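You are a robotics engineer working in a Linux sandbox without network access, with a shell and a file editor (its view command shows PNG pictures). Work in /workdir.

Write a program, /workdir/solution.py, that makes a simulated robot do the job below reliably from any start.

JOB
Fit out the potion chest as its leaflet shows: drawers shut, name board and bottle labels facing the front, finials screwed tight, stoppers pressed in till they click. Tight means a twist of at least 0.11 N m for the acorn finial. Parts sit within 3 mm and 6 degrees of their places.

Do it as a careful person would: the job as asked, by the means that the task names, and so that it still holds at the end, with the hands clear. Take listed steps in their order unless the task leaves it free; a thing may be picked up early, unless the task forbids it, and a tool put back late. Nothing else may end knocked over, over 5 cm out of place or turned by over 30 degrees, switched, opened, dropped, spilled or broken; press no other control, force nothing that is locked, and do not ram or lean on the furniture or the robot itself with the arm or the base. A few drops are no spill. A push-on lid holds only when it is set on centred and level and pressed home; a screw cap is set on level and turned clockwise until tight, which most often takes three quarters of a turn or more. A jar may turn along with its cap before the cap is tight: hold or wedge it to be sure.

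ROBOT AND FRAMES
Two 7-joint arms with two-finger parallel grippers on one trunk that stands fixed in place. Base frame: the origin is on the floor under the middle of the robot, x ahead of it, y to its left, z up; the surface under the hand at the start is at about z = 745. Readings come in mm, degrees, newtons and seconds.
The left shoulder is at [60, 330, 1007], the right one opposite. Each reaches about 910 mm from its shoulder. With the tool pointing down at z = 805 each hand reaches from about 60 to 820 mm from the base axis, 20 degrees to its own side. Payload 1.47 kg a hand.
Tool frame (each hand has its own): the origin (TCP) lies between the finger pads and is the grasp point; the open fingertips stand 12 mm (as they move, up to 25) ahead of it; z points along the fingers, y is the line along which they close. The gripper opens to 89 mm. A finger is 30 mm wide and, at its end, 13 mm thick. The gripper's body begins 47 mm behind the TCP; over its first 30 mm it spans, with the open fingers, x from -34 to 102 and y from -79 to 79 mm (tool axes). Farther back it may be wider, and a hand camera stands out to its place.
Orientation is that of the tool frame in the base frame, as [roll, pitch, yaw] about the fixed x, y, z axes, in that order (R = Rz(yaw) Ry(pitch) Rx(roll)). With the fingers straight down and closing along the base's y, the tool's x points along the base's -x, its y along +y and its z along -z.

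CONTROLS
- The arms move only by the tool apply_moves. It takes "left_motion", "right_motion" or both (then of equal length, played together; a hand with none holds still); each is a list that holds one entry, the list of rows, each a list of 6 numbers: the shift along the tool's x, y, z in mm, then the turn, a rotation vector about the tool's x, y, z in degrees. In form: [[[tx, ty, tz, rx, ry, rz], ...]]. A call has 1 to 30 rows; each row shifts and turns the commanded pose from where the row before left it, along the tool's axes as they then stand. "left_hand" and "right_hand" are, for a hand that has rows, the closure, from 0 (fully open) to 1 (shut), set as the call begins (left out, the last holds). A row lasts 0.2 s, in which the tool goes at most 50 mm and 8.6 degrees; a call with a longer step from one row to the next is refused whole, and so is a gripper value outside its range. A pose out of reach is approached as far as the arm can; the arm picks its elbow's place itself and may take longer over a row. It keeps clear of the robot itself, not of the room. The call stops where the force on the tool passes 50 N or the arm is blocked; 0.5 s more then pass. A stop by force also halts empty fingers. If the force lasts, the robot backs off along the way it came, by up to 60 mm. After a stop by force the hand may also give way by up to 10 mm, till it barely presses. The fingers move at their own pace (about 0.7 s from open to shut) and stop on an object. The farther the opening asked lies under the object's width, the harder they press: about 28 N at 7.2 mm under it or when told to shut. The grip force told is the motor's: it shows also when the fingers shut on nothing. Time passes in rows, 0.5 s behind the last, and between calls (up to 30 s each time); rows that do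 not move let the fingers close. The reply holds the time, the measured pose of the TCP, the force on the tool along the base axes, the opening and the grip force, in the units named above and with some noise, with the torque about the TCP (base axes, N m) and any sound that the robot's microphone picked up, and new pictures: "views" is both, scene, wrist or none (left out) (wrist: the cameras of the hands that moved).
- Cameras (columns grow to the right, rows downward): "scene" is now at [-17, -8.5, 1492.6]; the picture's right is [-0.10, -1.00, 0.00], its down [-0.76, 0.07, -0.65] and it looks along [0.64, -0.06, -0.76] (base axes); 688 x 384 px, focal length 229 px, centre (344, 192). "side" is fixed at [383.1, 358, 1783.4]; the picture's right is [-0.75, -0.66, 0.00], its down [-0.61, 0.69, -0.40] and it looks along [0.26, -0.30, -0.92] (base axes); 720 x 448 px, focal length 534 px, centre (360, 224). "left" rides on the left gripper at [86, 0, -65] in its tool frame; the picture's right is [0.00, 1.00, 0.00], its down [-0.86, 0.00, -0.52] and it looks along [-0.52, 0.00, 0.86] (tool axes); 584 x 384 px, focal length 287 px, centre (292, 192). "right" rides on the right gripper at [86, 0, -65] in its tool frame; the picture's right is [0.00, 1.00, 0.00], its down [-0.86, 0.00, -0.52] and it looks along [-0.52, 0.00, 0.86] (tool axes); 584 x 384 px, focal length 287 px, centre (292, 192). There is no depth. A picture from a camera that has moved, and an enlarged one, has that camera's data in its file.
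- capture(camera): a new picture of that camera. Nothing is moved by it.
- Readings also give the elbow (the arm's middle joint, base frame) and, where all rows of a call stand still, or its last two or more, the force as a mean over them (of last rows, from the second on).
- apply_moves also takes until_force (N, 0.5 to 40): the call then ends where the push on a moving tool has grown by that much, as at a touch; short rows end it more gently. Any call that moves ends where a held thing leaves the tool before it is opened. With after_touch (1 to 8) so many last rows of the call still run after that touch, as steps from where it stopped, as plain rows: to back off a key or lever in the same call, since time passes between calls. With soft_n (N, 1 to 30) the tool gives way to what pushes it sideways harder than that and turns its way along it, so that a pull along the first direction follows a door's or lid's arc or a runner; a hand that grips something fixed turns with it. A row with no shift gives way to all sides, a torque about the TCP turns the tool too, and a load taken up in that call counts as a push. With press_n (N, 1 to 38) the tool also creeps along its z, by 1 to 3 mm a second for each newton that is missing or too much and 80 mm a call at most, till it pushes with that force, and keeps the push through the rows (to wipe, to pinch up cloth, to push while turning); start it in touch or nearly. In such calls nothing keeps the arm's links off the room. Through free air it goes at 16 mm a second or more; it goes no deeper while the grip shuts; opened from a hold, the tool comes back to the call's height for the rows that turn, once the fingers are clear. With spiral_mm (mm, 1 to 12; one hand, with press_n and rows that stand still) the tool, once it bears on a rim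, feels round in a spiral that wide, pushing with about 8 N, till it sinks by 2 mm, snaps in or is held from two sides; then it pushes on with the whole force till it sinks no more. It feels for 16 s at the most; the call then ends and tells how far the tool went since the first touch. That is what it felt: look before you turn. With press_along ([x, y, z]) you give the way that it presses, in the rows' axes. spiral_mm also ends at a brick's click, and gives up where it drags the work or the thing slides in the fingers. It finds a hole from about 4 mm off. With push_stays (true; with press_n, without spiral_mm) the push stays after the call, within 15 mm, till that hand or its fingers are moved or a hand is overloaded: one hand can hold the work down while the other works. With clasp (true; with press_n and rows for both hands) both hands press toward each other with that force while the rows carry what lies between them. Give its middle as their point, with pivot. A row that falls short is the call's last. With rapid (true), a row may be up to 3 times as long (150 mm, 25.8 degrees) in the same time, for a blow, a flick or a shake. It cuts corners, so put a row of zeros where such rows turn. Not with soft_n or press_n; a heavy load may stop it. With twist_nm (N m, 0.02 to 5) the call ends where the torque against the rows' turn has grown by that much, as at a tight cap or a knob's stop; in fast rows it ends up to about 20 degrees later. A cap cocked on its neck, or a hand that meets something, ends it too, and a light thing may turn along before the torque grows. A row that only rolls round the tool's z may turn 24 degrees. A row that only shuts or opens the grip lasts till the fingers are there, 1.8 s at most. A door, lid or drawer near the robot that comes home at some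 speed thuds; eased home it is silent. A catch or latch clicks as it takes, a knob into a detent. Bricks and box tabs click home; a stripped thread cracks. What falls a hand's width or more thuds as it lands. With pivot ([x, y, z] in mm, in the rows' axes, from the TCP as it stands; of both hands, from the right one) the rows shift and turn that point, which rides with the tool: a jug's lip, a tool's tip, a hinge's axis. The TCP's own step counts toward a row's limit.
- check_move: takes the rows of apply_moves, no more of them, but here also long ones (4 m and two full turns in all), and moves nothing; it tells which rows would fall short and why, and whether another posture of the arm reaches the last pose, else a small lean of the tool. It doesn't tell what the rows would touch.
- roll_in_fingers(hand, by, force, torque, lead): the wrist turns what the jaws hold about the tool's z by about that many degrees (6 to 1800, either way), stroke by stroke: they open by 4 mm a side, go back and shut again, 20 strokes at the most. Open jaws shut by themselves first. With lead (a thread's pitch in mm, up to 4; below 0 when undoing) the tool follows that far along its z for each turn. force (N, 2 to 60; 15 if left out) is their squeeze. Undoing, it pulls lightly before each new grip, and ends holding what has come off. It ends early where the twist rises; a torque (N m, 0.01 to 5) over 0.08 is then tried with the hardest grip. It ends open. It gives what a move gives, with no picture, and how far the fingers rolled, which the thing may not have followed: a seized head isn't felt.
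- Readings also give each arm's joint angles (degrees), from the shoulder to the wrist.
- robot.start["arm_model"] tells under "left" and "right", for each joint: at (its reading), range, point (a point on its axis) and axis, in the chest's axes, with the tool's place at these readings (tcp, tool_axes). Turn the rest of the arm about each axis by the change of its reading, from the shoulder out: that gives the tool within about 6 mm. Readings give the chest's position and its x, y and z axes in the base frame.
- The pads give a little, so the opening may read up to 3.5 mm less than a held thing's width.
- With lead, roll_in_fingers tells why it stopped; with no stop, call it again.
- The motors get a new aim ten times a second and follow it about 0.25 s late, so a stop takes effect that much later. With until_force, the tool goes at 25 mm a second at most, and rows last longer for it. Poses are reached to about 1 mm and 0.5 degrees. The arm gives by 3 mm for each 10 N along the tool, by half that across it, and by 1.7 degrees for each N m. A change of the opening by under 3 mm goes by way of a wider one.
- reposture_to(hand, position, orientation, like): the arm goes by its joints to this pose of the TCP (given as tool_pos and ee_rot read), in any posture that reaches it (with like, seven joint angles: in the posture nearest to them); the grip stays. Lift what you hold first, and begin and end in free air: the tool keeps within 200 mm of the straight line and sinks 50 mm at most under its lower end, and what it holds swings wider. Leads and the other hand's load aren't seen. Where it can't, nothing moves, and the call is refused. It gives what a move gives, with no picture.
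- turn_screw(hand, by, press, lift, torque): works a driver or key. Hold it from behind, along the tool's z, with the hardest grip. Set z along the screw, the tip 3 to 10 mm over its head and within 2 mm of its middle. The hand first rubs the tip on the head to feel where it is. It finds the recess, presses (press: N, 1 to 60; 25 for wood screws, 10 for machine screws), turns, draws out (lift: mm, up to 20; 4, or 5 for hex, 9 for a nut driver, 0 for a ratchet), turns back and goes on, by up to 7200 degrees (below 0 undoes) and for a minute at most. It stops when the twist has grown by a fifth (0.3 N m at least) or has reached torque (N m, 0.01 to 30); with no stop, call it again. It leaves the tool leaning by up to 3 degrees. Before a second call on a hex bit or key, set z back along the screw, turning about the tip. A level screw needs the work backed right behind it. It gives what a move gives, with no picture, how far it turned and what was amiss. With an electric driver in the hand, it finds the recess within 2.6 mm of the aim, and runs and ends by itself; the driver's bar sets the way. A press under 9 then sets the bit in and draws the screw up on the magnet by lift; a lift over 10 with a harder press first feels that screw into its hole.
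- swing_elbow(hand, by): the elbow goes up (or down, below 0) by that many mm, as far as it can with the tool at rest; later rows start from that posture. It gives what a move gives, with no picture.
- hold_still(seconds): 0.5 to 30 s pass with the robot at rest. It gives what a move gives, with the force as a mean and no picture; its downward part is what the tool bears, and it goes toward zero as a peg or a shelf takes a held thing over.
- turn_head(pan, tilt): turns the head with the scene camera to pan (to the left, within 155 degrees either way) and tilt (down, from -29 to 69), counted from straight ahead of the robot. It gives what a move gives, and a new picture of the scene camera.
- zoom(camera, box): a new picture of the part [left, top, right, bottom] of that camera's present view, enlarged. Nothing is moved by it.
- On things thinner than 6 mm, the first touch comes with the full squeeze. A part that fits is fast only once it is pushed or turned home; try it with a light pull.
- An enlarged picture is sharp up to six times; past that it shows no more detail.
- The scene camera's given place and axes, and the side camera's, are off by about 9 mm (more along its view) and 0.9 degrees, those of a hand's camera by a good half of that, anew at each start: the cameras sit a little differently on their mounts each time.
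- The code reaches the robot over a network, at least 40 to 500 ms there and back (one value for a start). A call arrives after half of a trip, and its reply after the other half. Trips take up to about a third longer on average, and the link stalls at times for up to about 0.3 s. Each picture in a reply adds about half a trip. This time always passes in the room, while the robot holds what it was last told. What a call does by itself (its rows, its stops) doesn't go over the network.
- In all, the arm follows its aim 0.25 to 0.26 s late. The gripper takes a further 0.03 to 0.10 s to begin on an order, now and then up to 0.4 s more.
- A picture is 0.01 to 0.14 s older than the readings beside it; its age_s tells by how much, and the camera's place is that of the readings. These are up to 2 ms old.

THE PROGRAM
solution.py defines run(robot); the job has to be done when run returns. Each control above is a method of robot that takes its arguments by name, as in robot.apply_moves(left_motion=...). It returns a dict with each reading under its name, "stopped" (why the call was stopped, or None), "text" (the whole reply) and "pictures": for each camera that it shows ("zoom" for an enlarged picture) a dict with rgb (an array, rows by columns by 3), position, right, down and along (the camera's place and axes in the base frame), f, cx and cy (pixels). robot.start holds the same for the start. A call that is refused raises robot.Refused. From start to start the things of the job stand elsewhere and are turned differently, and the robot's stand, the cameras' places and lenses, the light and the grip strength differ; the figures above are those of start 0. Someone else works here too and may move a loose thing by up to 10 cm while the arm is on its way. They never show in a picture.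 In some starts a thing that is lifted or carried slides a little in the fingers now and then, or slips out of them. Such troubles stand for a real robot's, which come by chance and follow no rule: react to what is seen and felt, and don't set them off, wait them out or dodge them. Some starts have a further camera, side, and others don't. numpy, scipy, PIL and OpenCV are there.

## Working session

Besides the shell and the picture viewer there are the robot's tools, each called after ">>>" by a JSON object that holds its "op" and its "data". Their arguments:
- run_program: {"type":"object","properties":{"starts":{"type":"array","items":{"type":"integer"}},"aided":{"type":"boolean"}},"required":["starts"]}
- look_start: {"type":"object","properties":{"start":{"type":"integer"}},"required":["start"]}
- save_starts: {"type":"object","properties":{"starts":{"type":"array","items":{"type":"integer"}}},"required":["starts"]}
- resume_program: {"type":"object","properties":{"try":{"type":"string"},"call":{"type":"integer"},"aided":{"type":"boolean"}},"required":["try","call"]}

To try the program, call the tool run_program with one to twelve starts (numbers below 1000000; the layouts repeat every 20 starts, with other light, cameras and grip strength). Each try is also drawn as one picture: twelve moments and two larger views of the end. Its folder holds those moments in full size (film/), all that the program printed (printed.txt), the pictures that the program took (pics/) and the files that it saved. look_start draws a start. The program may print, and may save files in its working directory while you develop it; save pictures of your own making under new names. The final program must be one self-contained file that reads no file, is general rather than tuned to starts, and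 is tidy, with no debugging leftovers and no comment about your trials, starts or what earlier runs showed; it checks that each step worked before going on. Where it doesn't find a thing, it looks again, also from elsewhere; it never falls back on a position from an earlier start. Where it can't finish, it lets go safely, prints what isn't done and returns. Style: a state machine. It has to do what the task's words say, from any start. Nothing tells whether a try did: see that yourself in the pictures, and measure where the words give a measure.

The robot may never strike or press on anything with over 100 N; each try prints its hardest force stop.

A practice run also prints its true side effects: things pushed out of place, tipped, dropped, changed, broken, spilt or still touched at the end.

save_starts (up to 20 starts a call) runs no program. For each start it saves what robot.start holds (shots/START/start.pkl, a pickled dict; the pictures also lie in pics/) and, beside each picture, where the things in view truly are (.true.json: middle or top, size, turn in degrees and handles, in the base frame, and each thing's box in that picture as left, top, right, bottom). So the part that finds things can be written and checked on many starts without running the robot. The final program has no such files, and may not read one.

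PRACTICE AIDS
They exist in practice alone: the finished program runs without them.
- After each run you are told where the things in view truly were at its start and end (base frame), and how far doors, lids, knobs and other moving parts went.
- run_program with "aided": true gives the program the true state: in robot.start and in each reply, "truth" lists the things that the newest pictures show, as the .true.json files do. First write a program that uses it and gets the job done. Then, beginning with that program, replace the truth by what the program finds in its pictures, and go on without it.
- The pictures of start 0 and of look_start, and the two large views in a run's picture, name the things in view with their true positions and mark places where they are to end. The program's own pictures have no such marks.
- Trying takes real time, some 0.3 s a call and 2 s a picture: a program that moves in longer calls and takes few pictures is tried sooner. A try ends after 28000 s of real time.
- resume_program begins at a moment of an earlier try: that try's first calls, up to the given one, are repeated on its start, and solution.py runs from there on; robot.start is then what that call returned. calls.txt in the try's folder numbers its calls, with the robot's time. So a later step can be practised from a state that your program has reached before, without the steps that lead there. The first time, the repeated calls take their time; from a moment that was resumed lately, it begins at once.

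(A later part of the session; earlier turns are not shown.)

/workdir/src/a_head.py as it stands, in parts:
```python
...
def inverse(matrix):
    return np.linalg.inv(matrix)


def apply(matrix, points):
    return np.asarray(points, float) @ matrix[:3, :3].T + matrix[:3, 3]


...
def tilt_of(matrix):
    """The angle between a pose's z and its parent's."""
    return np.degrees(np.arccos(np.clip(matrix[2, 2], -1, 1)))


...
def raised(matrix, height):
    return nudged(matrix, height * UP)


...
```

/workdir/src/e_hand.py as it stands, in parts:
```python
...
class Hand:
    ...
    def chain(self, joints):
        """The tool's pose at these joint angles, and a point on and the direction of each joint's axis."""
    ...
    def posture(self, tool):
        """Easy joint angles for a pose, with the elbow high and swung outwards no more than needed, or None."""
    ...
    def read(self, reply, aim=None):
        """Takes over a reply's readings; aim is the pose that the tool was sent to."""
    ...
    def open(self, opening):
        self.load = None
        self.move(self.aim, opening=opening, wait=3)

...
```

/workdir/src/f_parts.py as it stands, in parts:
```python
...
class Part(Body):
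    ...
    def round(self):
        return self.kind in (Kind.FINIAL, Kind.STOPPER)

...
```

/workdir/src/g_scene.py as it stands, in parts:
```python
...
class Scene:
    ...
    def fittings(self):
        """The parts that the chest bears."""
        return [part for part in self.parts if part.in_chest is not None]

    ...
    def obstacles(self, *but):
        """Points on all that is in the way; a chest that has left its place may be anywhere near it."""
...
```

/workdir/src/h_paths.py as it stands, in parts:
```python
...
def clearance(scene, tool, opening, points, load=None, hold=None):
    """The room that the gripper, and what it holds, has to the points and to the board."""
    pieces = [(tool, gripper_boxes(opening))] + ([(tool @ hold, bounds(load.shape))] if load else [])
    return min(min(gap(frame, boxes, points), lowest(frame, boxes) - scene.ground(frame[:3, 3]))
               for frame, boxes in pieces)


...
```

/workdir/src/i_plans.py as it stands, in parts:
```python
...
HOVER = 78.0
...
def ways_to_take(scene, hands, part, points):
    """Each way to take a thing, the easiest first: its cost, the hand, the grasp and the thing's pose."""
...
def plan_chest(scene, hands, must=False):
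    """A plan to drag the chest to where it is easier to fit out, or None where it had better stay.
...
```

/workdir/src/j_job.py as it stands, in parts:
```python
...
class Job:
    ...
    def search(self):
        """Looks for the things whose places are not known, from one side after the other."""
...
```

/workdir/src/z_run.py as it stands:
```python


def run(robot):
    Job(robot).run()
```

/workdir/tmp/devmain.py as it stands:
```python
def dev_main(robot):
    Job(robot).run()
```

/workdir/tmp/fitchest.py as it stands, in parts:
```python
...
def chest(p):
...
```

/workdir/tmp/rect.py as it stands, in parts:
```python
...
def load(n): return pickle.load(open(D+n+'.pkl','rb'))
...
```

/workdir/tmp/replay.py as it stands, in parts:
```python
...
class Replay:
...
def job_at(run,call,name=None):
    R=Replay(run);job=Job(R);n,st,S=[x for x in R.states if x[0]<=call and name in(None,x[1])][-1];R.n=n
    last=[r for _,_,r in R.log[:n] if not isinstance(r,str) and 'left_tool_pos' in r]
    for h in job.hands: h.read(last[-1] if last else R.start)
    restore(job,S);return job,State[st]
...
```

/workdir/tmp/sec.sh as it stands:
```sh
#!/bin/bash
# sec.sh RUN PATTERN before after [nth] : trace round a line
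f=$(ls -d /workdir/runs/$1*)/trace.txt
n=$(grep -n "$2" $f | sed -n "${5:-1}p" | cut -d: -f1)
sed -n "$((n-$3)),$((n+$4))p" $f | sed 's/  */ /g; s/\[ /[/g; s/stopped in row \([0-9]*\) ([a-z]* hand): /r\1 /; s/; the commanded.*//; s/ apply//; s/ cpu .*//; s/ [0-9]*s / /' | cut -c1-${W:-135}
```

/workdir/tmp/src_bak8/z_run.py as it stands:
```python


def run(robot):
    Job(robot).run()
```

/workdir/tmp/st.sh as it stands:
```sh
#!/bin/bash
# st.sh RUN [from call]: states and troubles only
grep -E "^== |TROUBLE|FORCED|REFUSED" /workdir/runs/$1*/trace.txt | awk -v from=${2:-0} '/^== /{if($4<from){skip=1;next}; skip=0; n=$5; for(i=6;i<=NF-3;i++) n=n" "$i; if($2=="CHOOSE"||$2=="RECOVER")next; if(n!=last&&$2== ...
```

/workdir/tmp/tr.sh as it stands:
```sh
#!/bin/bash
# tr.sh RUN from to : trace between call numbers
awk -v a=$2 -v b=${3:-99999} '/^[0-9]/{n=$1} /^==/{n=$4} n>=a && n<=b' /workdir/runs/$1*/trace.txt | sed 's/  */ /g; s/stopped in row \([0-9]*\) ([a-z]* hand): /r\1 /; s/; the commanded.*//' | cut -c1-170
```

View /workdir/tmp/pic.png

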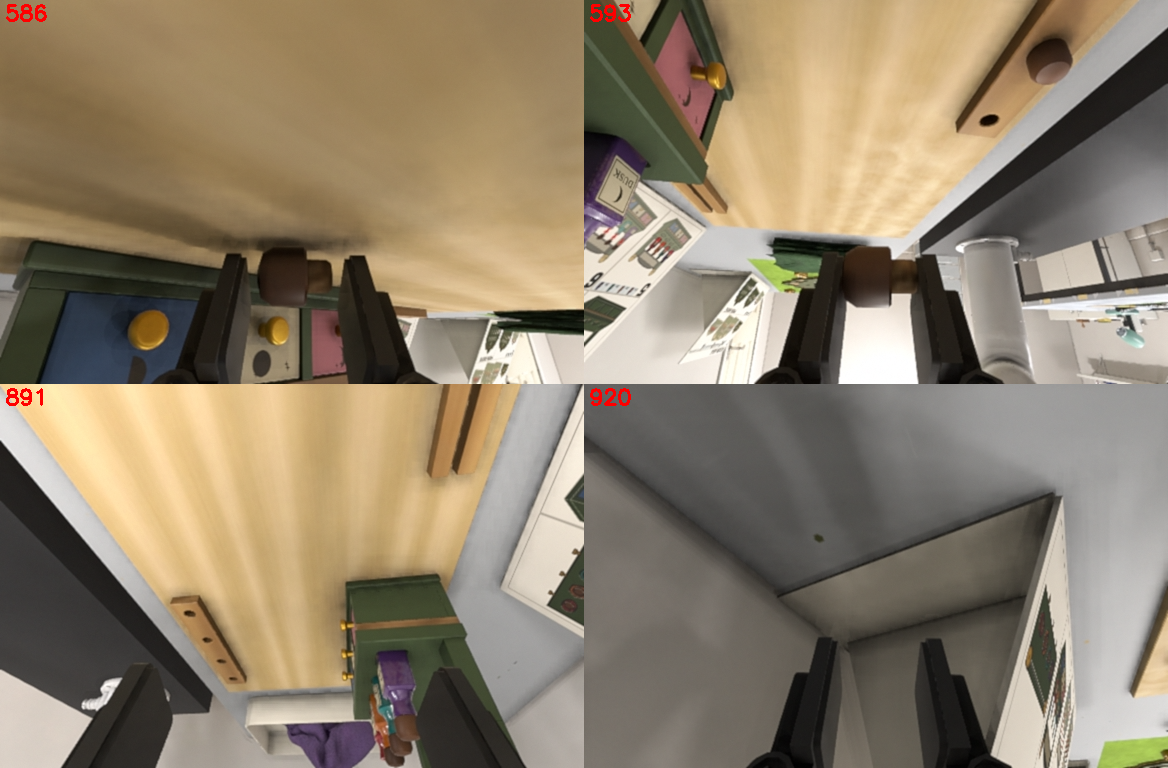

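```bash
cd /workdir/tmp; grep -c "stopped on its way" ../runs/0[2-4]*/trace.txt | grep -v ":0"; grep -l "passed its limit" ../runs/0[2-4]*/trace.txt; grep -c "REFUSED" ../runs/0[3-4]*/trace.txt | grep -v ":0" | tr '\n' ' '; grep -h REFUSED ../runs/0[3-4]*/trace.txt | cut -d' ' -f2- | cut -c1-200 | sort | uniq -c; cat > t57.py <<'EOF'
from replay import *
X=[]
for d in sorted(glob.glob('/workdir/runs/04[12]*')+glob.glob('/workdir/runs/039*')):
    start,log=pickle.load(open(d+'/log.pkl','rb'))
    for i in range(1,len(log)):
        n,kw,r=log[i]; p=log[i-1][2]
        if n=='reposture_to' and isinstance(r,dict) and isinstance(p,dict) and 'left_tool_pos' in p and log[i-1][0]=='reposture_to':
            k=kw['hand']; a=np.array(p[k+'_joint angles']); b=np.array(r[k+'_joint angles'])
            X.append((np.abs(b-a).max(),r['time']-p['time'],os.path.basename(d),i+1,a,b))
m=np.array([x[0] for x in X]); t=np.array([x[1] for x in X])
A=np.c_[m,np.ones(len(m))]; w=np.linalg.lstsq(A,t,rcond=None)[0]; e=t-A@w
print(len(X),w,np.percentile(e,[1,50,90,99,100]))
for j in np.argsort(-e)[:8]: print(X[j][2:4],round(m[j]),round(t[j],1),np.round(X[j][4]),np.round(X[j][5]))
EOF
python t57.py
```

```text
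../runs/026_start46/trace.txt:1
../runs/026_start58/trace.txt:2
../runs/038_start148/trace.txt:6
../runs/041_start157/trace.txt:10
../runs/041_start168/trace.txt:5
../runs/042_start176/trace.txt:6
../runs/026_start58/trace.txt
../runs/037_start121/trace.txt
../runs/042_start176/trace.txt
../runs/032_start98/trace.txt:1 ../runs/033_start118/trace.txt:1 ../runs/036_start104/trace.txt:1 ../runs/036_start108/trace.txt:7 ../runs/036_start120/trace.txt:8 ../runs/037_start123/trace.txt:1 ../runs/037_start124/trace.txt:1 ../runs/037_start125/trace.txt:1 ../runs/037_start129/trace.txt:1 ../runs/038_start143/trace.txt:1 ../runs/038_start144/trace.txt:2 ../runs/038_start145/trace.txt:1 ../runs/038_start148/trace.txt:7 ../runs/039_start158/trace.txt:1 ../runs/039_start160/trace.txt:1 ../runs/041_start157/trace.txt:10 ../runs/041_start163/trace.txt:1 ../runs/042_start174/trace.txt:2 ../runs/042_start176/trace.txt:1      49    REFUSED reposture_to it found no way there; nothing moved
1910 [0.02 1.15] [-0.41 -0.11  0.56  0.8   2.  ]
('041_start168', 597) 29 3.7 [ 69. -45.   2. 154.  -6.  74. -33.] [ 96. -52.   1. 147. -12.  90. -62.]
('041_start165', 531) 83 3.7 [ 52.  14.   2. 101.  -3.  56.  14.] [ 67.  44.  -2.  79. -86.  73. -59.]
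('041_start165', 343) 21 2.5 [  43.    6.    5.  108.   -9.   56. -140.] [  22.   -3.  -11.  120.   -6.   52. -158.]
('042_start181', 281) 38 2.8 [  57.   38.    2.   64.  -16.   74. -109.] [  19.    3.   -5.   94.   -8.   80. -120.]
('042_start197', 19) 28 2.6 [   7.  -17.   -1.  130.   -1.   67. -110.] [ 34.  -2.   8. 136.   0.  47. -90.]
('041_start161', 504) 23 2.5 [ 16.   8.   1. 103.  16.  67.  94.] [ -4.  -1. -16. 112.  15.  73.  71.]
('042_start181', 395) 66 3.3 [ 14. -45.  -0. 158.  -5.  59.  27.] [ 49.  18.   0. 121. -68.  95. -39.]
('042_start188', 862) 89 3.7 [ 61.   5.   3. 119.  -2.  54.  27.] [ 56.   9.  -2. 126. -91.  44. -55.]
```

```bash
cd /workdir/tmp; grep -B3 -A1 "passed its limit" ../runs/037_start121/trace.txt | sed 's/  */ /g' | cut -c1-200 | head; ./st.sh 041_start157 | tail -5 | cut -c1-900; grep -B2 -m1 -A2 REFUSED ../runs/041_start157/trace.txt | sed 's/  */ /g' | cut -c1-200; python - <<'EOF'
from replay import *
for run in ('041_start157','042_start174','042_start176','041_start163','039_start158','039_start160','038_start144'):
    R=Replay(run); seen=set()
    for i,(n,kw,r) in enumerate(R.log):
        if isinstance(r,str):
            p=[x[2] for x in R.log[:i] if isinstance(x[2],dict) and 'left_tool_pos' in x[2]][-1]; k=kw['hand']
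            key=tuple(np.round(np.array(kw['like'])/5))
            if key in seen: continue
            seen.add(key); nx=R.log[i+1][2]
            print(run,i+1,k,np.round(p[k+'_joint angles']),np.round(kw['like']),np.round(p[k+'_tool_pos']),np.round(kw['position']),(nx['stopped'] or '')[:50])
R=Replay('042_start176'); job,st=job_at('042_start176',589,'UNLOAD'); h=job.hand
a=np.array(R.log[588][2]['right_joint angles']); b=np.array(R.log[589][1]['like']); print(R.log[589][1], R.log[588][2]['time'],R.log[589][2]['time'])
for J in np.linspace(a,b,6): print(np.round(Rotation.from_matrix(h.chain(J)[0][:3,:3]).as_euler('xyz',degrees=True)))
EOF
```

```text
402 1168s apply r [476.7 -86.4 785.8] F [-13.5 -0.7 43.9] w 40.9 J7 -4.9 
403 1169s apply r [476.8 -86.4 785.7] F [-13.7 0.8 45.4] w 41.1 J7 -5.1 
404 1170s apply r [476.5 -86.1 785.8] F [-15.3 0.5 46.6] w 41.1 J7 -4.6 
405 1171s apply r [474.6 -84.1 785.9] F [-0.7 -3.2 4.1] w 38.8 J7 -5.3 ['stops so far: 1, the hardest at 53 N', 'stopped in row 1 (right hand): the force on the tool passed its limit ']
 TROUBLE the fingers did not shut on the teal bottle as they should
[left finial] APP206l GRA LIF ALI INS SCR CHE 
[right finial] APP245l GRA LIF ALI INS SCR CHE 
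[purple bottle] APP280r GRA LIF ALI INS CHE 
[teal bottle] APP306l GRA LIF ALI INS CHE 
[orange bottle] APP338l GRA LIF ALI <TROUBLE the orange bottle slipped out of the fingers> SEA APP365r APP370r <375 REFUSED reposture_to it found no way there; nothing moved> <TROUBLE the left arm was stopped on its way> APP378l <380 REFUSED reposture_to it found no way there; nothing moved> <TROUBLE the left arm was stopped on its way> APP382l <384 REFUSED reposture_to it found no way there; nothing moved> <TROUBLE the left arm was stopped on its way> APP386l <388 REFUSED reposture_to it found no way there; nothing moved> <TROUBLE the left arm was stopped on its way> APP390l <392 REFUSED reposture_to it found no way there; nothing moved> <TROUBLE the left arm was stopped on its way> APP394l <396 REFUSED reposture_to it found no way there; nothing moved> <TROUBLE the left arm was stopped on its way> APP398l <400 REFUSED reposture_to it found no way there; nothing moved> <TROUBLE the left
373 1080s apply l [ 329.6 489.8 1096.5] F [-0.9 -0.1 1.3] w 41.8 J7 -130.3 
374 1082s repos l [ 467.5 168.9 1016.6] F [-0.4 -0.7 0.3] w 41.8 J7 -77.9 
375 REFUSED reposture_to it found no way there; nothing moved
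376 1099s apply l [ 273.9 -135.1 888.1] F [-0.1 -0.5 0.4] w 41.8 J7 -28.5 10 
377 1102s apply l [ 229.8 -159.6 867.7] F [ 0.2 -0.5 0.4] w 41.8 J7 -22.1 10 ['left hand out of reach, approached as far as the arm can: row 5 (row 5']
041_start157 375 left [ 12.   3.  15. 104.  -9.  87. -78.] [ 82.  38.   0.  82. -15.  86. -27.] [ 468.  169. 1017.] [ 194. -175.  853.] 
042_start174 471 left [  46.   26.    5.   76.    6.   83. -123.] [ 43.  10.   0. 122. 151.  35.  21.] [ 409. -133. 1002.] [ 498. -137. 1002.] 
042_start174 659 right [  30.  -26.    1.  140.  -20.   59. -106.] [  8. -15.   0. 172.  -3. -48.   1.] [ 409. -185. 1003.] [ 489. -257. 1002.] 
042_start176 499 right [ 53.   7.   0. 104.  -4. 100.  -8.] [ 34. -14.   0. 161.  27. -29. -16.] [301. -39. 994.] [ 493. -136.  995.] 
041_start163 420 right [ 20. -22.   1. 137. -20.  71. -68.] [ 17.   2.   0. 160.   8. -53.  -2.] [ 400. -277.  983.] [ 543. -211.  983.] 
039_start158 380 left [  4.  -1.  -1. 104.   3.  66. 165.] [  46.   40.    0.   46.   -7.   85. -144.] [ 583.  293. 1074.] [ 551. -139. 1073.] 
039_start160 390 left [  8.   8.  -3.  94.   6.  68. 156.] [  47.   39.    0.   48.   -8.   84. -140.] [ 619.  257. 1073.] [ 546. -141. 1073.] 
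038_start144 291 right [ 36.  -9.   4. 152. -54.  27. -84.] [ 46.  15.   0. 131. -60.  74. 146.] [397. -95. 862.] [ 453. -190.  860.] 
038_start144 342 left [ 23.  -7.   7. 141. 144.   6.  34.] [ 68.  41.   0.  78. -51.  78. -62.] [481. 124. 911.] [ 447. -173.  911.] 
{'hand': 'right', 'position': [419.01964182125533, -190.70972051093239, 882.8818934375074], 'orientation': [-179.90002276921626, 33.99999498602663, 132.9552700009355], 'like': [36.440455508933454, -9.765504844333886, 0.0, 146.81482771264393, -46.90857776769253, 49.552742483089744, -63.00315765297819]} 1490.3 1493.1
[-180.   34. -139.]
[-159.   20.  -76.]
[-160.   -0.  -23.]
[-178.   -7.   32.]
[169.   9.  83.]
[-180.   34.  133.]
```

```bash
cd /workdir/tmp; W=150 ./sec.sh 042_start170 "sticks on its way" 26 22 1 | grep -v "fit chest"; echo; W=150 ./sec.sh 042_start188 "met something on their way down to the blue" 9 8 1
```

```text
310 repos l [612.5 227.7 1073.7] F [-0.1 -0.6 0. ] w 18.8 J7 -130.6 
311 repos l [555.5 -33.3 1073.2] F [-0.6 -0.1 -1.3] w 18.8 J7 -133.5 
312 repos l [555.5 -35.7 1007.2] F [-0.7 0.3 -0.4] w 18.8 J7 -131.5 
313 repos l [555.2 -35.4 941. ] F [-0.6 0.6 -0.1] w 18.8 J7 -129.5 
314 capture left [('purple potio', [558.0, -35.0, 896.0], -95.0, 1)] 
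 fit purple bottle 1.34 [0.11 0.02 0. ] [-0.17 0.02 -0.19] @ [562.63 -34.2 891.62] -93.1
 fit purple bottle 1.38 [0.29 -1.26 1.43] [-0.06 0.22 -0.23] @ [561.34 -34.31 893.05] -93.2
 hold [-0.01 -0.11 -0. ] [-0. 0.17 0.2 ] true-est [3.63 -0.39 -5.29] 1 0
315 l [555. -36.2 941.1] F [0.2 -0.8 -0.1] w 18.8 J7 -128.5 
316 l [555.7 -36.7 919.3] F [-0.7 0.4 0.3] w 18.8 J7 -127.8 3.0 
317 capture left [('purple potio', [559.0, -36.0, 874.0], -94.0, 1)] 
 fit purple bottle 1.27 [0.01 0.08 0.02] [-0.12 0.03 -0.1 ] @ [563.54 -35.5 870.21] -92.8
 fit purple bottle 1.30 [0.33 -2.83 3.23] [1.2 0.44 -0.05] @ [560.59 -35.68 873.41] -92.7
 hold [-0.08 -0.03 -0. ] [-0.02 0.12 0.1 ] true-est [3.6 -0.07 -4.72] 1 0
== INSERT call 317 purple bottle left
318 l [554.9 -35.4 918.3] F [0.7 -0.9 -1.5] w 18.8 J7 -128.5 
319 l [555.3 -36.1 918.7] F [0.2 0. 0.1] w 18.8 J7 -127.8 
320 l [555.8 -35.9 912.7] F [0.5 -0.6 1.2] w 18.8 J7 -127.6 4.0 ['r8 TOUCH
321 l [555.8 -35.8 912.5] F [0.6 -0.7 0.2] w 18.8 J7 -127.6 4.0 ['r5 TOUCH
322 l [555.9 -35.7 912.4] F [1.1 0.7 0.4] w 18.8 J7 -127.6 4.0 ['r4 TOUCH
323 l [555.4 -35.7 912.3] F [0.6 -0.3 0.8] w 18.8 J7 -127.5 4.0 ['r4 TOUCH
324 l [555.5 -35.8 912.3] F [-0.4 0. 0.7] w 18.8 J7 -127.5 4.0 ['r3 TOUCH
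 TROUBLE the purple bottle sticks on its way in
== RECOVER call 324 purple bottle left
325 l [555.6 -35.4 972.1] F [0.1 0.5 -0.3] w 18.8 J7 -129.3 12 
== CHOOSE call 325 purple bottle left
== ALIGN call 325 purple bottle left
326 repos l [555.1 -36.7 940.8] F [0.2 -0.7 -0.6] w 18.8 J7 -129.0 
327 capture left [('purple potio', [556.0, -36.0, 896.0], -95.0, 3)] 
 fit purple bottle 1.15 [-0.65 -0.75 -0.14] [-0.25 0.14 -0.68] @ [562.13 -34.8 891.46] -93.4
 fit purple bottle 1.31 [-0.3 -2.17 0.04] [-3.41 -0.1 -0.61] @ [560.7 -35.08 891.64] -93.4
 hold [2.04 0.61 -0.5 ] [-0.24 3.39 0.68] true-est [3.66 -0.48 -5.32] 3 3
328 l [554.2 -36.4 940.2] F [0.5 -0.2 -0.7] w 18.8 J7 -125.6 
329 l [553.8 -36.8 919. ] F [0.7 -0.2 -0.3] w 18.8 J7 -124.7 3.0 
330 capture left [('purple potio', [558.0, -36.0, 874.0], -95.0, 1)] 
 fit purple bottle 1.24 [-0.05 0.07 0.02] [-0.07 -0. 0.08] @ [562.32 -35.38 870.47] -92.8
 fit purple bottle 1.31 [0.56 -3.06 3.18] [1.45 0.74 -0.49] @ [559.16 -35.82 873.62] -93.3
 hold [-0.08 0.04 -0. ] [-0.03 0.07 -0.07] true-est [3.2 -0.21 -4.61] 1 0
== INSERT call 330 purple bottle left
331 l [554.1 -35.8 917.2] F [0.2 0. 0. ] w 18.8 J7 -124.7 
332 l [554.6 -36.6 917.6] F [-0.3 0.3 -0.3] w 18.8 J7 -124.7 

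130 r [474. -147.3 881.4] F [-0.4 -0.4 -0.5] w 79.5 J7 -148.2 
131 repos r [474.1 -147.1 948.5] F [-1. -0.9 0.5] w 79.5 J7 -150.2 
132 repos r [294.7 310.9 947.6] F [-0.2 0. 0.3] w 79.5 J7 77.7 
133 repos r [294.6 310.7 868.2] F [-0.4 1. -0.2] w 79.5 J7 81.4 
134 capture right 
 fit blue drawer 1.46 [0.14 0.62 0. ] [-0. -0. 0.04] @ [319.29 310.4 773.11] -89.9
== GRASP call 134 blue drawer right
135 r [294.6 310.6 867.8] F [1.3 0.2 0.8] w 79.5 J7 81.4 
136 r [294.4 310.6 807.5] F [-0.5 0.6 1.1] w 80.1 J7 83.3 3.0 ['r14 TOUCH
 TROUBLE the fingers met something on their way down to the blue drawer
== RECOVER call 136 blue drawer right
137 r [293.3 310.2 867.9] F [1.2 0.2 -0.2] w 79.3 J7 81.5 12 
== CHOOSE call 137 blue drawer right
== APPROACH call 137 blue drawer right
138 r [293.4 310.1 867.4] F [0.2 0.8 0.3] w 79.3 J7 81.5 
139 repos r [295.5 310.1 868.2] F [0. -0.4 -0.4] w 79.3 J7 81.3 
140 capture right 
 fit blue drawer -0.81 [1.54 -0.36 -0. ] [-0. 0. 2.57] @ [318.93 308.86 773.1 ] -87.3
```

```bash
cd /workdir/tmp; ./tr.sh 042_start170 296 310 | grep -v "fit chest" | cut -c1-150; ./tr.sh 042_start170 333 375 | grep -E "hold|==|TROUB|fit purple" | cut -c1-130
```

```text
296 959s repos r [ 570.3 -205. 1051. ] F [ 0.1 -0.7 1. ] w 88.5 J7 -153.6 
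297 capture right 
 fit right finial 1.59 [0.13 0.32 0.27] [ 0.06 -0.04 0.09] @ [ 606.28 -209.18 960.51] -92.9
 fit right finial 1.57 [-0.29 -0.05 -2.12] [ 0.14 1.07 -0.63] @ [ 606.22 -209.15 960.55] 146.4
== CHOOSE call 297 right finial right cpu 106
== APPROACH call 297 purple bottle right cpu 106
298 963s repos r [ 330.2 -489.9 1096.7] F [ 1. -0.1 0.7] w 88.5 J7 -130.6 
299 966s apply l [ 329.8 490.2 1096.7] F [ 0.1 0.1 -0.5] w 43.0 J7 -129.9 
300 967s repos l [613.2 227.4 912.6] F [-0.3 0.1 0.4] w 43.0 J7 -124.6 
301 capture left 
 fit purple bottle 1.40 [ 0.32 0.37 -0. ] [0. 0. 0.14] @ [615.8 229.63 789.1 ] -66.2
== GRASP call 301 purple bottle left cpu 107
302 969s apply l [612.9 227.7 912.8] F [-0.4 -0.6 -0.6] w 43.0 J7 -124.5 
303 973s apply l [613.7 227.8 834.2] F [0.3 0.4 0.2] w 43.0 J7 -122.1 3.0 
304 capture left [('purple potio', [615.0, 230.0, 789.0], -67.0, 0)] 
 fit purple bottle 1.42 [ 0.09 0.2 -0.01] [ 0. -0. -1.25] @ [616.02 229.63 789.1 ] -67.5
305 975s apply l [613.7 227.9 834.5] F [ 0.1 0.1 -0.3] w 43.0 J7 -123.2 
306 977s apply l [613.7 227.8 834.5] F [0.6 0.4 0.4] w 18.8 J7 -123.2 
== LIFT call 306 purple bottle left cpu 107
307 980s apply l [613. 228.2 913.1] F [ 0.5 0.3 -0.6] w 18.8 J7 -126.2 12 
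308 capture left [('purple potio', [615.0, 230.0, 867.0], -66.0, 0)] 
 fit purple bottle 1.07 [-0.41 0.27 0.07] [ 0.48 -0.35 2.23] @ [615.46 230.58 867.57] -65.2
 fit purple bottle 1.20 [-1.05 3.91 -4.14] [-0.46 -0.17 2.47] @ [618.58 232.57 863.36] -65.0
 hold [-3.09 0.33 4.89] [-0.43 0.48 -2.43] true-est [ 3.55 -0.21 -4.48] 0 0
== ALIGN call 308 purple bottle left cpu 107
309 983s repos l [613.1 228.5 992.7] F [ 0.5 0.1 -0.1] w 18.8 J7 -128.6 
310 984s repos l [ 612.5 227.7 1073.7] F [-0.1 -0.6 0. ] w 18.8 J7 -130.6 
 TROUBLE the purple bottle sticks on its way in
== RECOVER call 338 purple bottle left cpu 110
== CHOOSE call 339 purple bottle left cpu 110
== SET_DOWN call 339 purple bottle left cpu 110
 fit purple bottle 1.25 [-0.48 -0.52 -0.13] [-0.24 -0.24 0.91] @ [555.55 50.99 866.81] -66.8
 fit purple bottle 1.24 [-0.11 -1.2 0.47] [-0.9 0.27 0.38] @ [555.07 50.4 867.41] -67.3
 hold [ 0.46 0.55 -0. ] [-0.06 0.26 -0.93] true-est [ 3.24 -0.78 -5.29] 1 1
== CHOOSE call 345 purple bottle left cpu 110
== APPROACH call 345 purple bottle left cpu 110
 fit purple bottle 1.43 [ 1.26 -5.04 -0. ] [ 0. -0. -3.21] @ [551.8 47.7 789.1] -70.4
== GRASP call 348 purple bottle left cpu 111
 fit purple bottle 1.43 [-0.06 0.47 -0.01] [ 0. -0. -0.36] @ [552.22 47.91 789.1 ] -70.7
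== LIFT call 352 purple bottle left cpu 111
 fit purple bottle 1.32 [0.27 0.14 0.03] [ 0.39 0.33 -1.42] @ [552.15 48.1 866.43] -72.3
 fit purple bottle 1.38 [0.18 0.14 0.12] [ 1. 0.4 -0.82] @ [552.11 48.18 866.51] -71.7
 hold [-0.14 -0.28 0. ] [-0.02 -0.4 1.46] true-est [ 0.26 -0.04 0.38] 1 1
== ALIGN call 354 purple bottle left cpu 111
 fit purple bottle 1.39 [-0.21 -0.02 -0. ] [ 0.12 -0.03 0.27] @ [562.79 -34.97 891.32] -92.4
 fit purple bottle 1.40 [-0.15 -1.14 1.23] [ 0.96 0.19 -0.06] @ [561.66 -34.98 892.55] -92.8
 hold [ 0.01 0.21 -0. ] [-0.02 -0.12 -0.27] true-est [ 0.84 -0.04 0.15] 0 1
 fit purple bottle 1.37 [-0.03 -0.01 0. ] [ 0.09 -0.06 0.39] @ [562.88 -35.49 870.29] -92.5
 fit purple bottle 1.32 [ 0.06 -1.46 1.67] [1.17 0.11 0.07] @ [561.42 -35.5 871.97] -92.8
 hold [ 0.01 0.03 -0. ] [-0.01 -0.09 -0.4 ] true-est [0.93 0.47 0.11] 1 0
== INSERT call 360 purple bottle left cpu 112
== CHECK call 365 purple bottle left cpu 112
 fit purple bottle 1.40 [ 0.24 0.3 -0.11] [0.22 0.28 1.01] @ [563.09 -35.28 852.72] -91.7
 fit purple bottle 1.40 [ 0.09 0.22 -0.15] [0.66 0.77 1.37] @ [563.34 -35.15 852.69] -91.2
== CHOOSE call 368 purple bottle left cpu 113
== APPROACH call 368 teal bottle left cpu 113
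== GRASP call 374 teal bottle left cpu 114
```

```bash
cd /workdir/tmp; cat > t58.py <<'EOF'
import glob,re,os
n=0
for d in sorted(glob.glob('/workdir/runs/0[2-4]*')):
    try: P=open(d+'/printed.txt').read(); T=open(d+'/trace.txt').read().split('\n')
    except Exception: continue
    if not any(l.startswith('== SURVEY') for l in T[:3]): continue
    n+=1
    for i,l in enumerate(T):
        if 'TROUBLE' in l and 'slipped' in l:
            st=[x for x in T[:i] if x.startswith('==')][-1].split()
            calls=[x for x in T[:i] if re.match(r'\d+ \d+s',x)]
            pos=re.search(r'\[(.*?)\]',calls[-1]).group(1).split()
            print(os.path.basename(d)[:3],os.path.basename(d)[9:],st[1],l.split('the ')[1].split(' slipped')[0],[round(float(x)) for x in pos],'OK' if 'fitted out' in P else 'FAIL: '+[x for x in P.split('\n') if 'not done' in x or True][-4][:60])
print(n)
EOF
python t58.py
```

```text
026 52 LIFT orange bottle [567, 159, 913] FAIL: there is no way to fit the orange bottle
026 58 ALIGN teal bottle [555, 174, 993] OK
031 61 LIFT red bottle [404, -39, 908] OK
031 65 ALIGN purple bottle's stopper [523, -106, 947] OK
031 75 LIFT purple bottle [555, 116, 878] OK
032 94 ALIGN purple bottle's stopper [415, -133, 930] OK
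032 99 ALIGN purple bottle's stopper [479, -153, 951] FAIL: there is no way to fit the red bottle's stopper
033 119 ALIGN teal bottle's stopper [349, -123, 906] FAIL:     pickle.dump((rec.start, rec.log), open('log.pkl', 'wb'))
038 148 SEARCH purple bottle's stopper [293, 111, 1017] FAIL: not found: purple bottle's stopper
039 153 LIFT orange bottle [468, -226, 870] OK
039 153 ALIGN red bottle's stopper [395, -334, 904] OK
039 154 LIFT red bottle's stopper [281, -321, 874] OK
039 160 LIFT right finial [677, 38, 822] OK
039 160 LIFT orange bottle [619, 255, 866] OK
039 167 LIFT purple bottle [509, 64, 885] OK
041 157 ALIGN orange bottle [499, -115, 1012] FAIL: there is no way to fit the orange bottle
042 174 LIFT teal bottle [478, 20, 886] OK
100
```

```bash
cd /workdir/tmp; ./st.sh 042_start188 480 | cut -c1-1200; ./st.sh 042_start183 480 | cut -c1-700; ./st.sh 042_start191 440 | cut -c1-600
```

```text
[purple bottle's stopper] APP539r GRA LIF UNL SEA APP557r GRA LIF ALI INS APP587l GRA PRE CHE 
[teal bottle's stopper] APP604l GRA LIF <FORCED DROP teal bottle's stopper> SEA APP625r APP628r <TROUBLE the teal bottle's stopper is not where it was> SEA APP676r APP679r <TROUBLE the teal bottle's stopper is not where it was> SEA APP727r APP730r <TROUBLE the teal bottle's stopper is not where it was> SEA APP778r GRA <TROUBLE the fingers met something on their way down to the teal bottle's stopper> APP785r APP788r <TROUBLE the teal bottle's stopper is not where it was> SEA APP836r GRA <TROUBLE the fingers met something on their way down to the teal bottle's stopper> APP843r APP846r GRA LIF ALI INS APP871l GRA PRE CHE 
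[orange bottle's stopper] APP889l GRA LIF <FORCED DROP orange bottle's stopper> SEA APP910r GRA LIF UNL SEA APP928r GRA LIF ALI INS APP958l GRA PRE <TROUBLE the orange bottle's stopper did not click> APP978r GRA PRE CHE 
[red bottle's stopper] APP995r GRA LIF <FORCED DROP red bottle's stopper> SEA APP1014r GRA LIF ALI INS PRE CHE INS FIN 
INS <TROUBLE the purple bottle's stopper does not go in> ALI INS 
[purple bottle's stopper] APP582l GRA PRE <TROUBLE the purple bottle's stopper did not click> APP600r GRA PRE CHE 
[teal bottle's stopper] APP616r GRA LIF <FORCED DROP teal bottle's stopper> SEA APP633r GRA LIF ALI INS APP660r GRA PRE CHE 
[orange bottle's stopper] APP676r GRA LIF <FORCED DROP orange bottle's stopper> SEA APP724r <TROUBLE the orange bottle's stopper is not where it was> SEA APP750r <TROUBLE the orange bottle's stopper is not where it was> SEA APP786r <TROUBLE the orange bottle's stopper is not where it was> SEA GIV FIN 
LIF <FORCED DROP purple bottle's stopper> SEA 
[teal bottle's stopper] APP451r GRA LIF <FORCED DROP teal bottle's stopper> SEA APP469r GRA LIF ALI INS PRE CHE 
[orange bottle's stopper] APP492r GRA LIF <FORCED DROP orange bottle's stopper> SEA 
[red bottle's stopper] APP510r GRA LIF <FORCED DROP red bottle's stopper> SEA GIV FIN 
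```

```bash
cd /workdir/tmp; cat > t59.py <<'EOF'
from replay import *
job,st=job_at('042_start191',527,'CHOOSE'); sc=job.scene; H=job.hands; chest=sc.chest
for p in sc.parts[10:]: print(p.name,p.done,apply(inverse(chest.where),p.middle),round(tilt_of(p.where)),p.tries,len(ways_to_take(sc,H,p,sc.obstacles(p))) if not p.done else '')
print(apply(inverse(sc.board.where),chest.where[:3,3]))
riders=sc.fittings(); points=sc.obstacles(chest,*riders)
fitted=np.vstack([points]+[apply(p.where,p.shape.cloud) for p in riders])
W=ways_to_take(sc,H,chest,fitted); print([(round(w[0],2),w[1].side,round(w[2].lean),w[2].width,round(w[2].tool[0,3])) for w in W])
for g in chest.grasps:
    if g.lean>40: print(round(g.lean),g.width,np.round(g.tool[:3,3]),np.round(g.tool[:3,2],1),round(clearance(sc,chest.where@g.tool,g.width+8,fitted),1),round(clearance(sc,raised(chest.where@g.tool,HOVER),g.width+8,fitted),1),[h.posture(chest.where@g.tool) is not None for h in H])
t=time.time(); print(plan_chest(sc,H,must=True),time.time()-t)
EOF
python t59.py; ./tr.sh 042_start188 620 680 | grep -E "fit teal|==|TROUB" | cut -c1-130 | head -30; grep -m3 "capture.*cork" ../runs/042_start188/trace.txt >/dev/null; ./tr.sh 042_start188 778 785 | cut -c1-150
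```

```text
purple bottle's stopper False [ -6.71 -60.48  10.57] 90 1 0
teal bottle's stopper True [-24.72 -13.18 138.25] 0 2 
orange bottle's stopper False [  23.48 -209.41   14.17] 175 1 0
red bottle's stopper False [ 16.98 -71.75  10.56] 90 1 0
[138.5  103.56   0.06]
[]
50 17.9 [107.  39. 139.] [-0.8 -0.  -0.6] 11.0 0.2 [False, True]
50 17.9 [ 84.  39. 139.] [ 0.8  0.  -0.6] 0.0 0.0 [True, True]
50 17.9 [-84.  39. 139.] [-0.8 -0.  -0.6] 0.0 0.0 [False, True]
50 17.9 [-107.   39.  139.] [ 0.8  0.  -0.6] 12.1 0.0 [True, True]
50 21.0 [ 96.  28. 139.] [-0.   0.8 -0.6] 0.0 0.0 [False, True]
50 21.0 [ 96.  50. 139.] [ 0.  -0.8 -0.6] 0.0 0.0 [False, False]
50 21.0 [-96.  28. 139.] [-0.   0.8 -0.6] 0.0 0.0 [True, True]
50 21.0 [-96.  50. 139.] [ 0.  -0.8 -0.6] 0.0 0.0 [False, False]
50 17.9 [ 84.  39. 139.] [ 0.8 -0.  -0.6] 0.0 0.2 [True, True]
50 17.9 [107.  39. 139.] [-0.8  0.  -0.6] 7.0 0.2 [False, True]
50 17.9 [-107.   39.  139.] [ 0.8 -0.  -0.6] 6.8 0.0 [True, True]
50 17.9 [-84.  39. 139.] [-0.8  0.  -0.6] 0.0 0.0 [False, True]
50 21.0 [ 96.  50. 139.] [-0.  -0.8 -0.6] 0.0 0.0 [False, False]
50 21.0 [ 96.  28. 139.] [ 0.   0.8 -0.6] 0.0 0.0 [False, True]
50 21.0 [-96.  50. 139.] [-0.  -0.8 -0.6] 0.0 0.0 [False, False]
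50 21.0 [-96.  28. 139.] [ 0.   0.8 -0.6] 0.0 0.0 [True, True]
None 18.835201501846313
 fit teal bottle's stopper 1.12 [1.29 1.03 0. ] [0. 0. 0.6] @ [ 282.38 -107.48 769.9 ] 0.6
 fit teal bottle's stopper 1.31 [-0.62 -0. -1.26] [ 0. 4.87 -0. ] @ [ 281.94 -105.57 776.55] 145.1
 fit teal bottle's stopper 1.05 [-0.15 0.41 0.78] [ 0. 9.86 -5.24] @ [ 277.93 -111.31 776.78] -26.2
== CHOOSE call 625 teal bottle's stopper right cpu 237
== APPROACH call 625 teal bottle's stopper right cpu 240
 fit teal bottle's stopper 0.79 [-0.15 0. -1.01] [-0. -0.65 -0. ] @ [ 282.64 -104.83 776.55] 145.8
 fit teal bottle's stopper 1.22 [-0.53 0.44 -0. ] [0. 0. 2.99] @ [ 279.45 -108.66 769.9 ] 3.0
 fit teal bottle's stopper 1.19 [ 0.09 0. -0.52] [-0. -2.01 0. ] @ [ 279.15 -110.52 776.55] -28.0
 fit teal bottle's stopper 1.00 [0.68 0.21 0.39] [ 0. -2.78 1.48] @ [ 282.48 -104.35 776.78] 153.1
 fit teal bottle's stopper 0.51 [-0.52 1.32 -0.12] [ 0. -0.09 -0.98] @ [ 277.1 -120.12 779.63] 1.0
== CHOOSE call 628 teal bottle's stopper right cpu 242
== APPROACH call 628 teal bottle's stopper right cpu 243
 fit teal bottle's stopper 0.44 [0.97 0.94 0. ] [0. 0. 2.75] @ [ 279.94 -107.4 769.9 ] 27.9
 TROUBLE the teal bottle's stopper is not where it was
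== RECOVER call 634 teal bottle's stopper left cpu 245
== CHOOSE call 635 teal bottle's stopper left cpu 245
== SEARCH call 635 teal bottle's stopper left cpu 245
 fit teal bottle's stopper 1.13 [0.44 0.43 0. ] [0. 0. 3.75] @ [ 282.03 -108.58 769.9 ] 3.8
 fit teal bottle's stopper 1.18 [-0.52 -0. 0.69] [ 0. 10.85 -0. ] @ [ 280.79 -105.67 776.55] 154.2
 fit teal bottle's stopper 1.11 [0.59 0.53 1. ] [-0. 5.92 -3.15] @ [ 277. -110.89 776.78] -36.7
 fit teal bottle's stopper 0.97 [0.56 0.44 0. ] [ 0. 0. -4.75] @ [ 282.47 -109.52 769.9 ] -4.7
 fit teal bottle's stopper 1.02 [ 0.21 0. -0.45] [-0. 7.07 0. ] @ [ 279.32 -110.74 776.55] -22.1
 fit teal bottle's stopper 1.07 [-0.11 -0.52 -0.98] [ 0. -7.75 4.12] @ [ 281.16 -108.09 776.78] 53.8
 fit teal bottle's stopper 0.60 [ 2.03 2.06 -0.18] [-0. -0.09 -1. ] @ [ 274.55 -118.95 779.63] 1.0
 fit teal bottle's stopper 0.99 [-0.14 -0.61 0. ] [0. 0. 1.88] @ [ 281.05 -108.27 769.9 ] 1.9
 fit teal bottle's stopper 0.83 [-1.28 -0. 0.56] [ 0. -10.06 0. ] @ [ 281.93 -105.58 776.55] 145.1
 fit teal bottle's stopper 1.10 [0.36 0.17 0.32] [-0. -8.45 4.49] @ [ 280.96 -109.46 776.78] 54.6
 fit teal bottle's stopper 0.59 [ 0.09 -0.43 -0.82] [-0. -0.52 0.28] @ [286.69 -13.45 776.78] 165.6
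 fit teal bottle's stopper 1.15 [0.78 1.26 0. ] [ 0. 0. -1.99] @ [ 281.73 -107.18 769.9 ] -2.0
 fit teal bottle's stopper 1.34 [-0.74 -0. -0.23] [ 0. 4.62 -0. ] @ [ 281.57 -105.53 776.55] 145.4
778 capture right 
 fit teal bottle's stopper 1.17 [0.76 0.95 0. ] [ 0. 0. -1.82] @ [ 282.03 -107.48 769.9 ] -1.8
 fit teal bottle's stopper 1.37 [-0.72 -0. -0.27] [ 0. 6.97 -0. ] @ [ 281.88 -106.17 776.55] 143.0
 fit teal bottle's stopper 1.12 [0.07 0.61 1.15] [ 0. 3.92 -2.09] @ [ 277.51 -111.29 776.78] -34.4
== CHOOSE call 778 teal bottle's stopper right cpu 356
== APPROACH call 778 teal bottle's stopper right cpu 359
779 2190s apply r [ 248.5 -135.9 971. ] F [-0.7 -0.7 0.3] w 28.3 J7 -130.2 
780 2193s repos r [ 277.2 -113.1 872.8] F [-0.2 0.2 0. ] w 28.3 J7 -10.7 
781 capture right 
 fit teal bottle's stopper 0.87 [-0.24 0. -1.99] [ 0. -0.58 -0. ] @ [ 283.27 -104.72 776.55] 143.6
 fit teal bottle's stopper 1.12 [-0.39 0.48 0. ] [0. 0. 4.18] @ [ 279.86 -108.7 769.9 ] 4.2
 fit teal bottle's stopper 1.22 [0.48 0. 0.29] [-0. -3.09 -0. ] @ [ 279.65 -110.66 776.55] -26.9
 fit teal bottle's stopper 1.18 [-0.36 -0.17 -0.32] [-0. 5.13 -2.73] @ [ 284.31 -109.16 776.78] 54.2
 fit teal bottle's stopper 0.54 [ 0.16 -0.5 0.04] [-0. 0.06 0.64] @ [ 278.22 -118.68 779.63] -0.6
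== GRASP call 781 teal bottle's stopper right cpu 361
782 2198s apply r [ 278.8 -111.9 873.2] F [-0.6 0.9 -0.1] w 28.3 J7 -11.4 
783 2202s apply r [ 279.5 -110.9 800.8] F [ 0.3 -0.3 0.9] w 28.3 J7 -12.8 3.0 ['r16 TOUCH
 TROUBLE the fingers met something on their way down to the teal bottle's stopper
== RECOVER call 783 teal bottle's stopper right cpu 361
784 2204s apply r [ 278.9 -110.7 801. ] F [ 0.9 -0.1 0.1] w 40.6 J7 -12.7 
785 2208s apply r [ 278.6 -111.8 862. ] F [-0.2 0.9 -1. ] w 40.6 J7 -11.7 12 
== CHOOSE call 785 teal bottle's stopper right cpu 361
== APPROACH call 785 teal bottle's stopper right cpu 366
```

```bash
cd /workdir; ls; wc -l src/*.py; cat build.sh; ls -d 04*_start* 2>/dev/null | head -30; ls tmp | head -100 | tr '\n' ' '
```

```text
__pycache__
build.sh
pics
runs
shots
solution.py
src
start0
tmp
   198 src/a_head.py
    82 src/b_colours.py
   122 src/c_models.py
   253 src/d_vision.py
   211 src/e_hand.py
   169 src/f_parts.py
   237 src/g_scene.py
    98 src/h_paths.py
   280 src/i_plans.py
   602 src/j_job.py
     4 src/z_run.py
  2256 total
#!/bin/bash
# build.sh final | dev [main file]
cd /workdir
cat src/[a-y]_*.py > solution.py
if [ "$1" != final ]; then cat tmp/dev.py ${2:-tmp/devmain.py} >> solution.py; else cat src/z_run.py >> solution.py; fi
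python -m py_compile solution.py && wc -l solution.py
a.txt arm.py b.txt ba.py ba2.py base.py dev.py devmain.py e1.py e2.py e3.py ed.py elb.pkl exp.py expmain.py eyes.pkl f.sh fail_1_0_10_1.pkl fail_1_0_10_1.pkl.txt fail_1_0_11_0.pkl fail_1_0_11_0.pkl.txt fail_1_0_11_1.pkl fail_1_0_11_1.pkl.txt fail_1_0_11_2.pkl fail_1_0_11_2.pkl.txt fail_1_0_12_0.pkl fail_1_0_12_0.pkl.txt fail_1_0_9_0.pkl fail_1_0_9_0.pkl.txt fail_1_0_9_2.pkl fail_1_0_9_2.pkl.txt fail_1_10_11_1.pkl fail_1_10_11_1.pkl.txt fail_1_10_13_0.pkl fail_1_10_13_0.pkl.txt fail_1_13_0_0.pkl fail_1_13_0_0.pkl.txt fail_1_15_0_0.pkl fail_1_15_0_0.pkl.txt fail_1_17_6_1.pkl fail_1_17_6_1.pkl.txt fall_1_0_11.pkl fall_1_0_11.pkl.txt fall_1_12_5.pkl fall_1_12_5.pkl.txt fall_1_12_6.pkl fall_1_12_6.pkl.txt fall_1_1_7.pkl fall_1_1_7.pkl.txt fall_1_2_11.pkl fall_1_2_11.pkl.txt fall_1_4_10.pkl fall_1_4_10.pkl.txt fall_1_4_6.pkl fall_1_4_6.pkl.txt fall_1_4_7.pkl fall_1_4_7.pkl.txt fall_1_5_12.pkl fall_1_5_12.pkl.txt fall_1_7_12.pkl fall_1_7_12.pkl.txt fitchest.py fitcol.py fitparts.py force.py holds.py lay.py lib.py loose.py m.png m2.png mock.py mont.py o1.txt o2.txt o3.txt old_pix.pkl p1.png pfit.py pic.png pic.py pic1.png pix_a.pkl pix_b.pkl prof r_cf0.png r_cf1.png r_ck0.png r_cp0.png r_cp2.png r_cp3.png r_ct0.png r_dr1.png r_fi0.png r_leafz0.png r_leafz1.png r_leafz2.png r_leafz3.png r_nb0.png r_nb1.png 
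```

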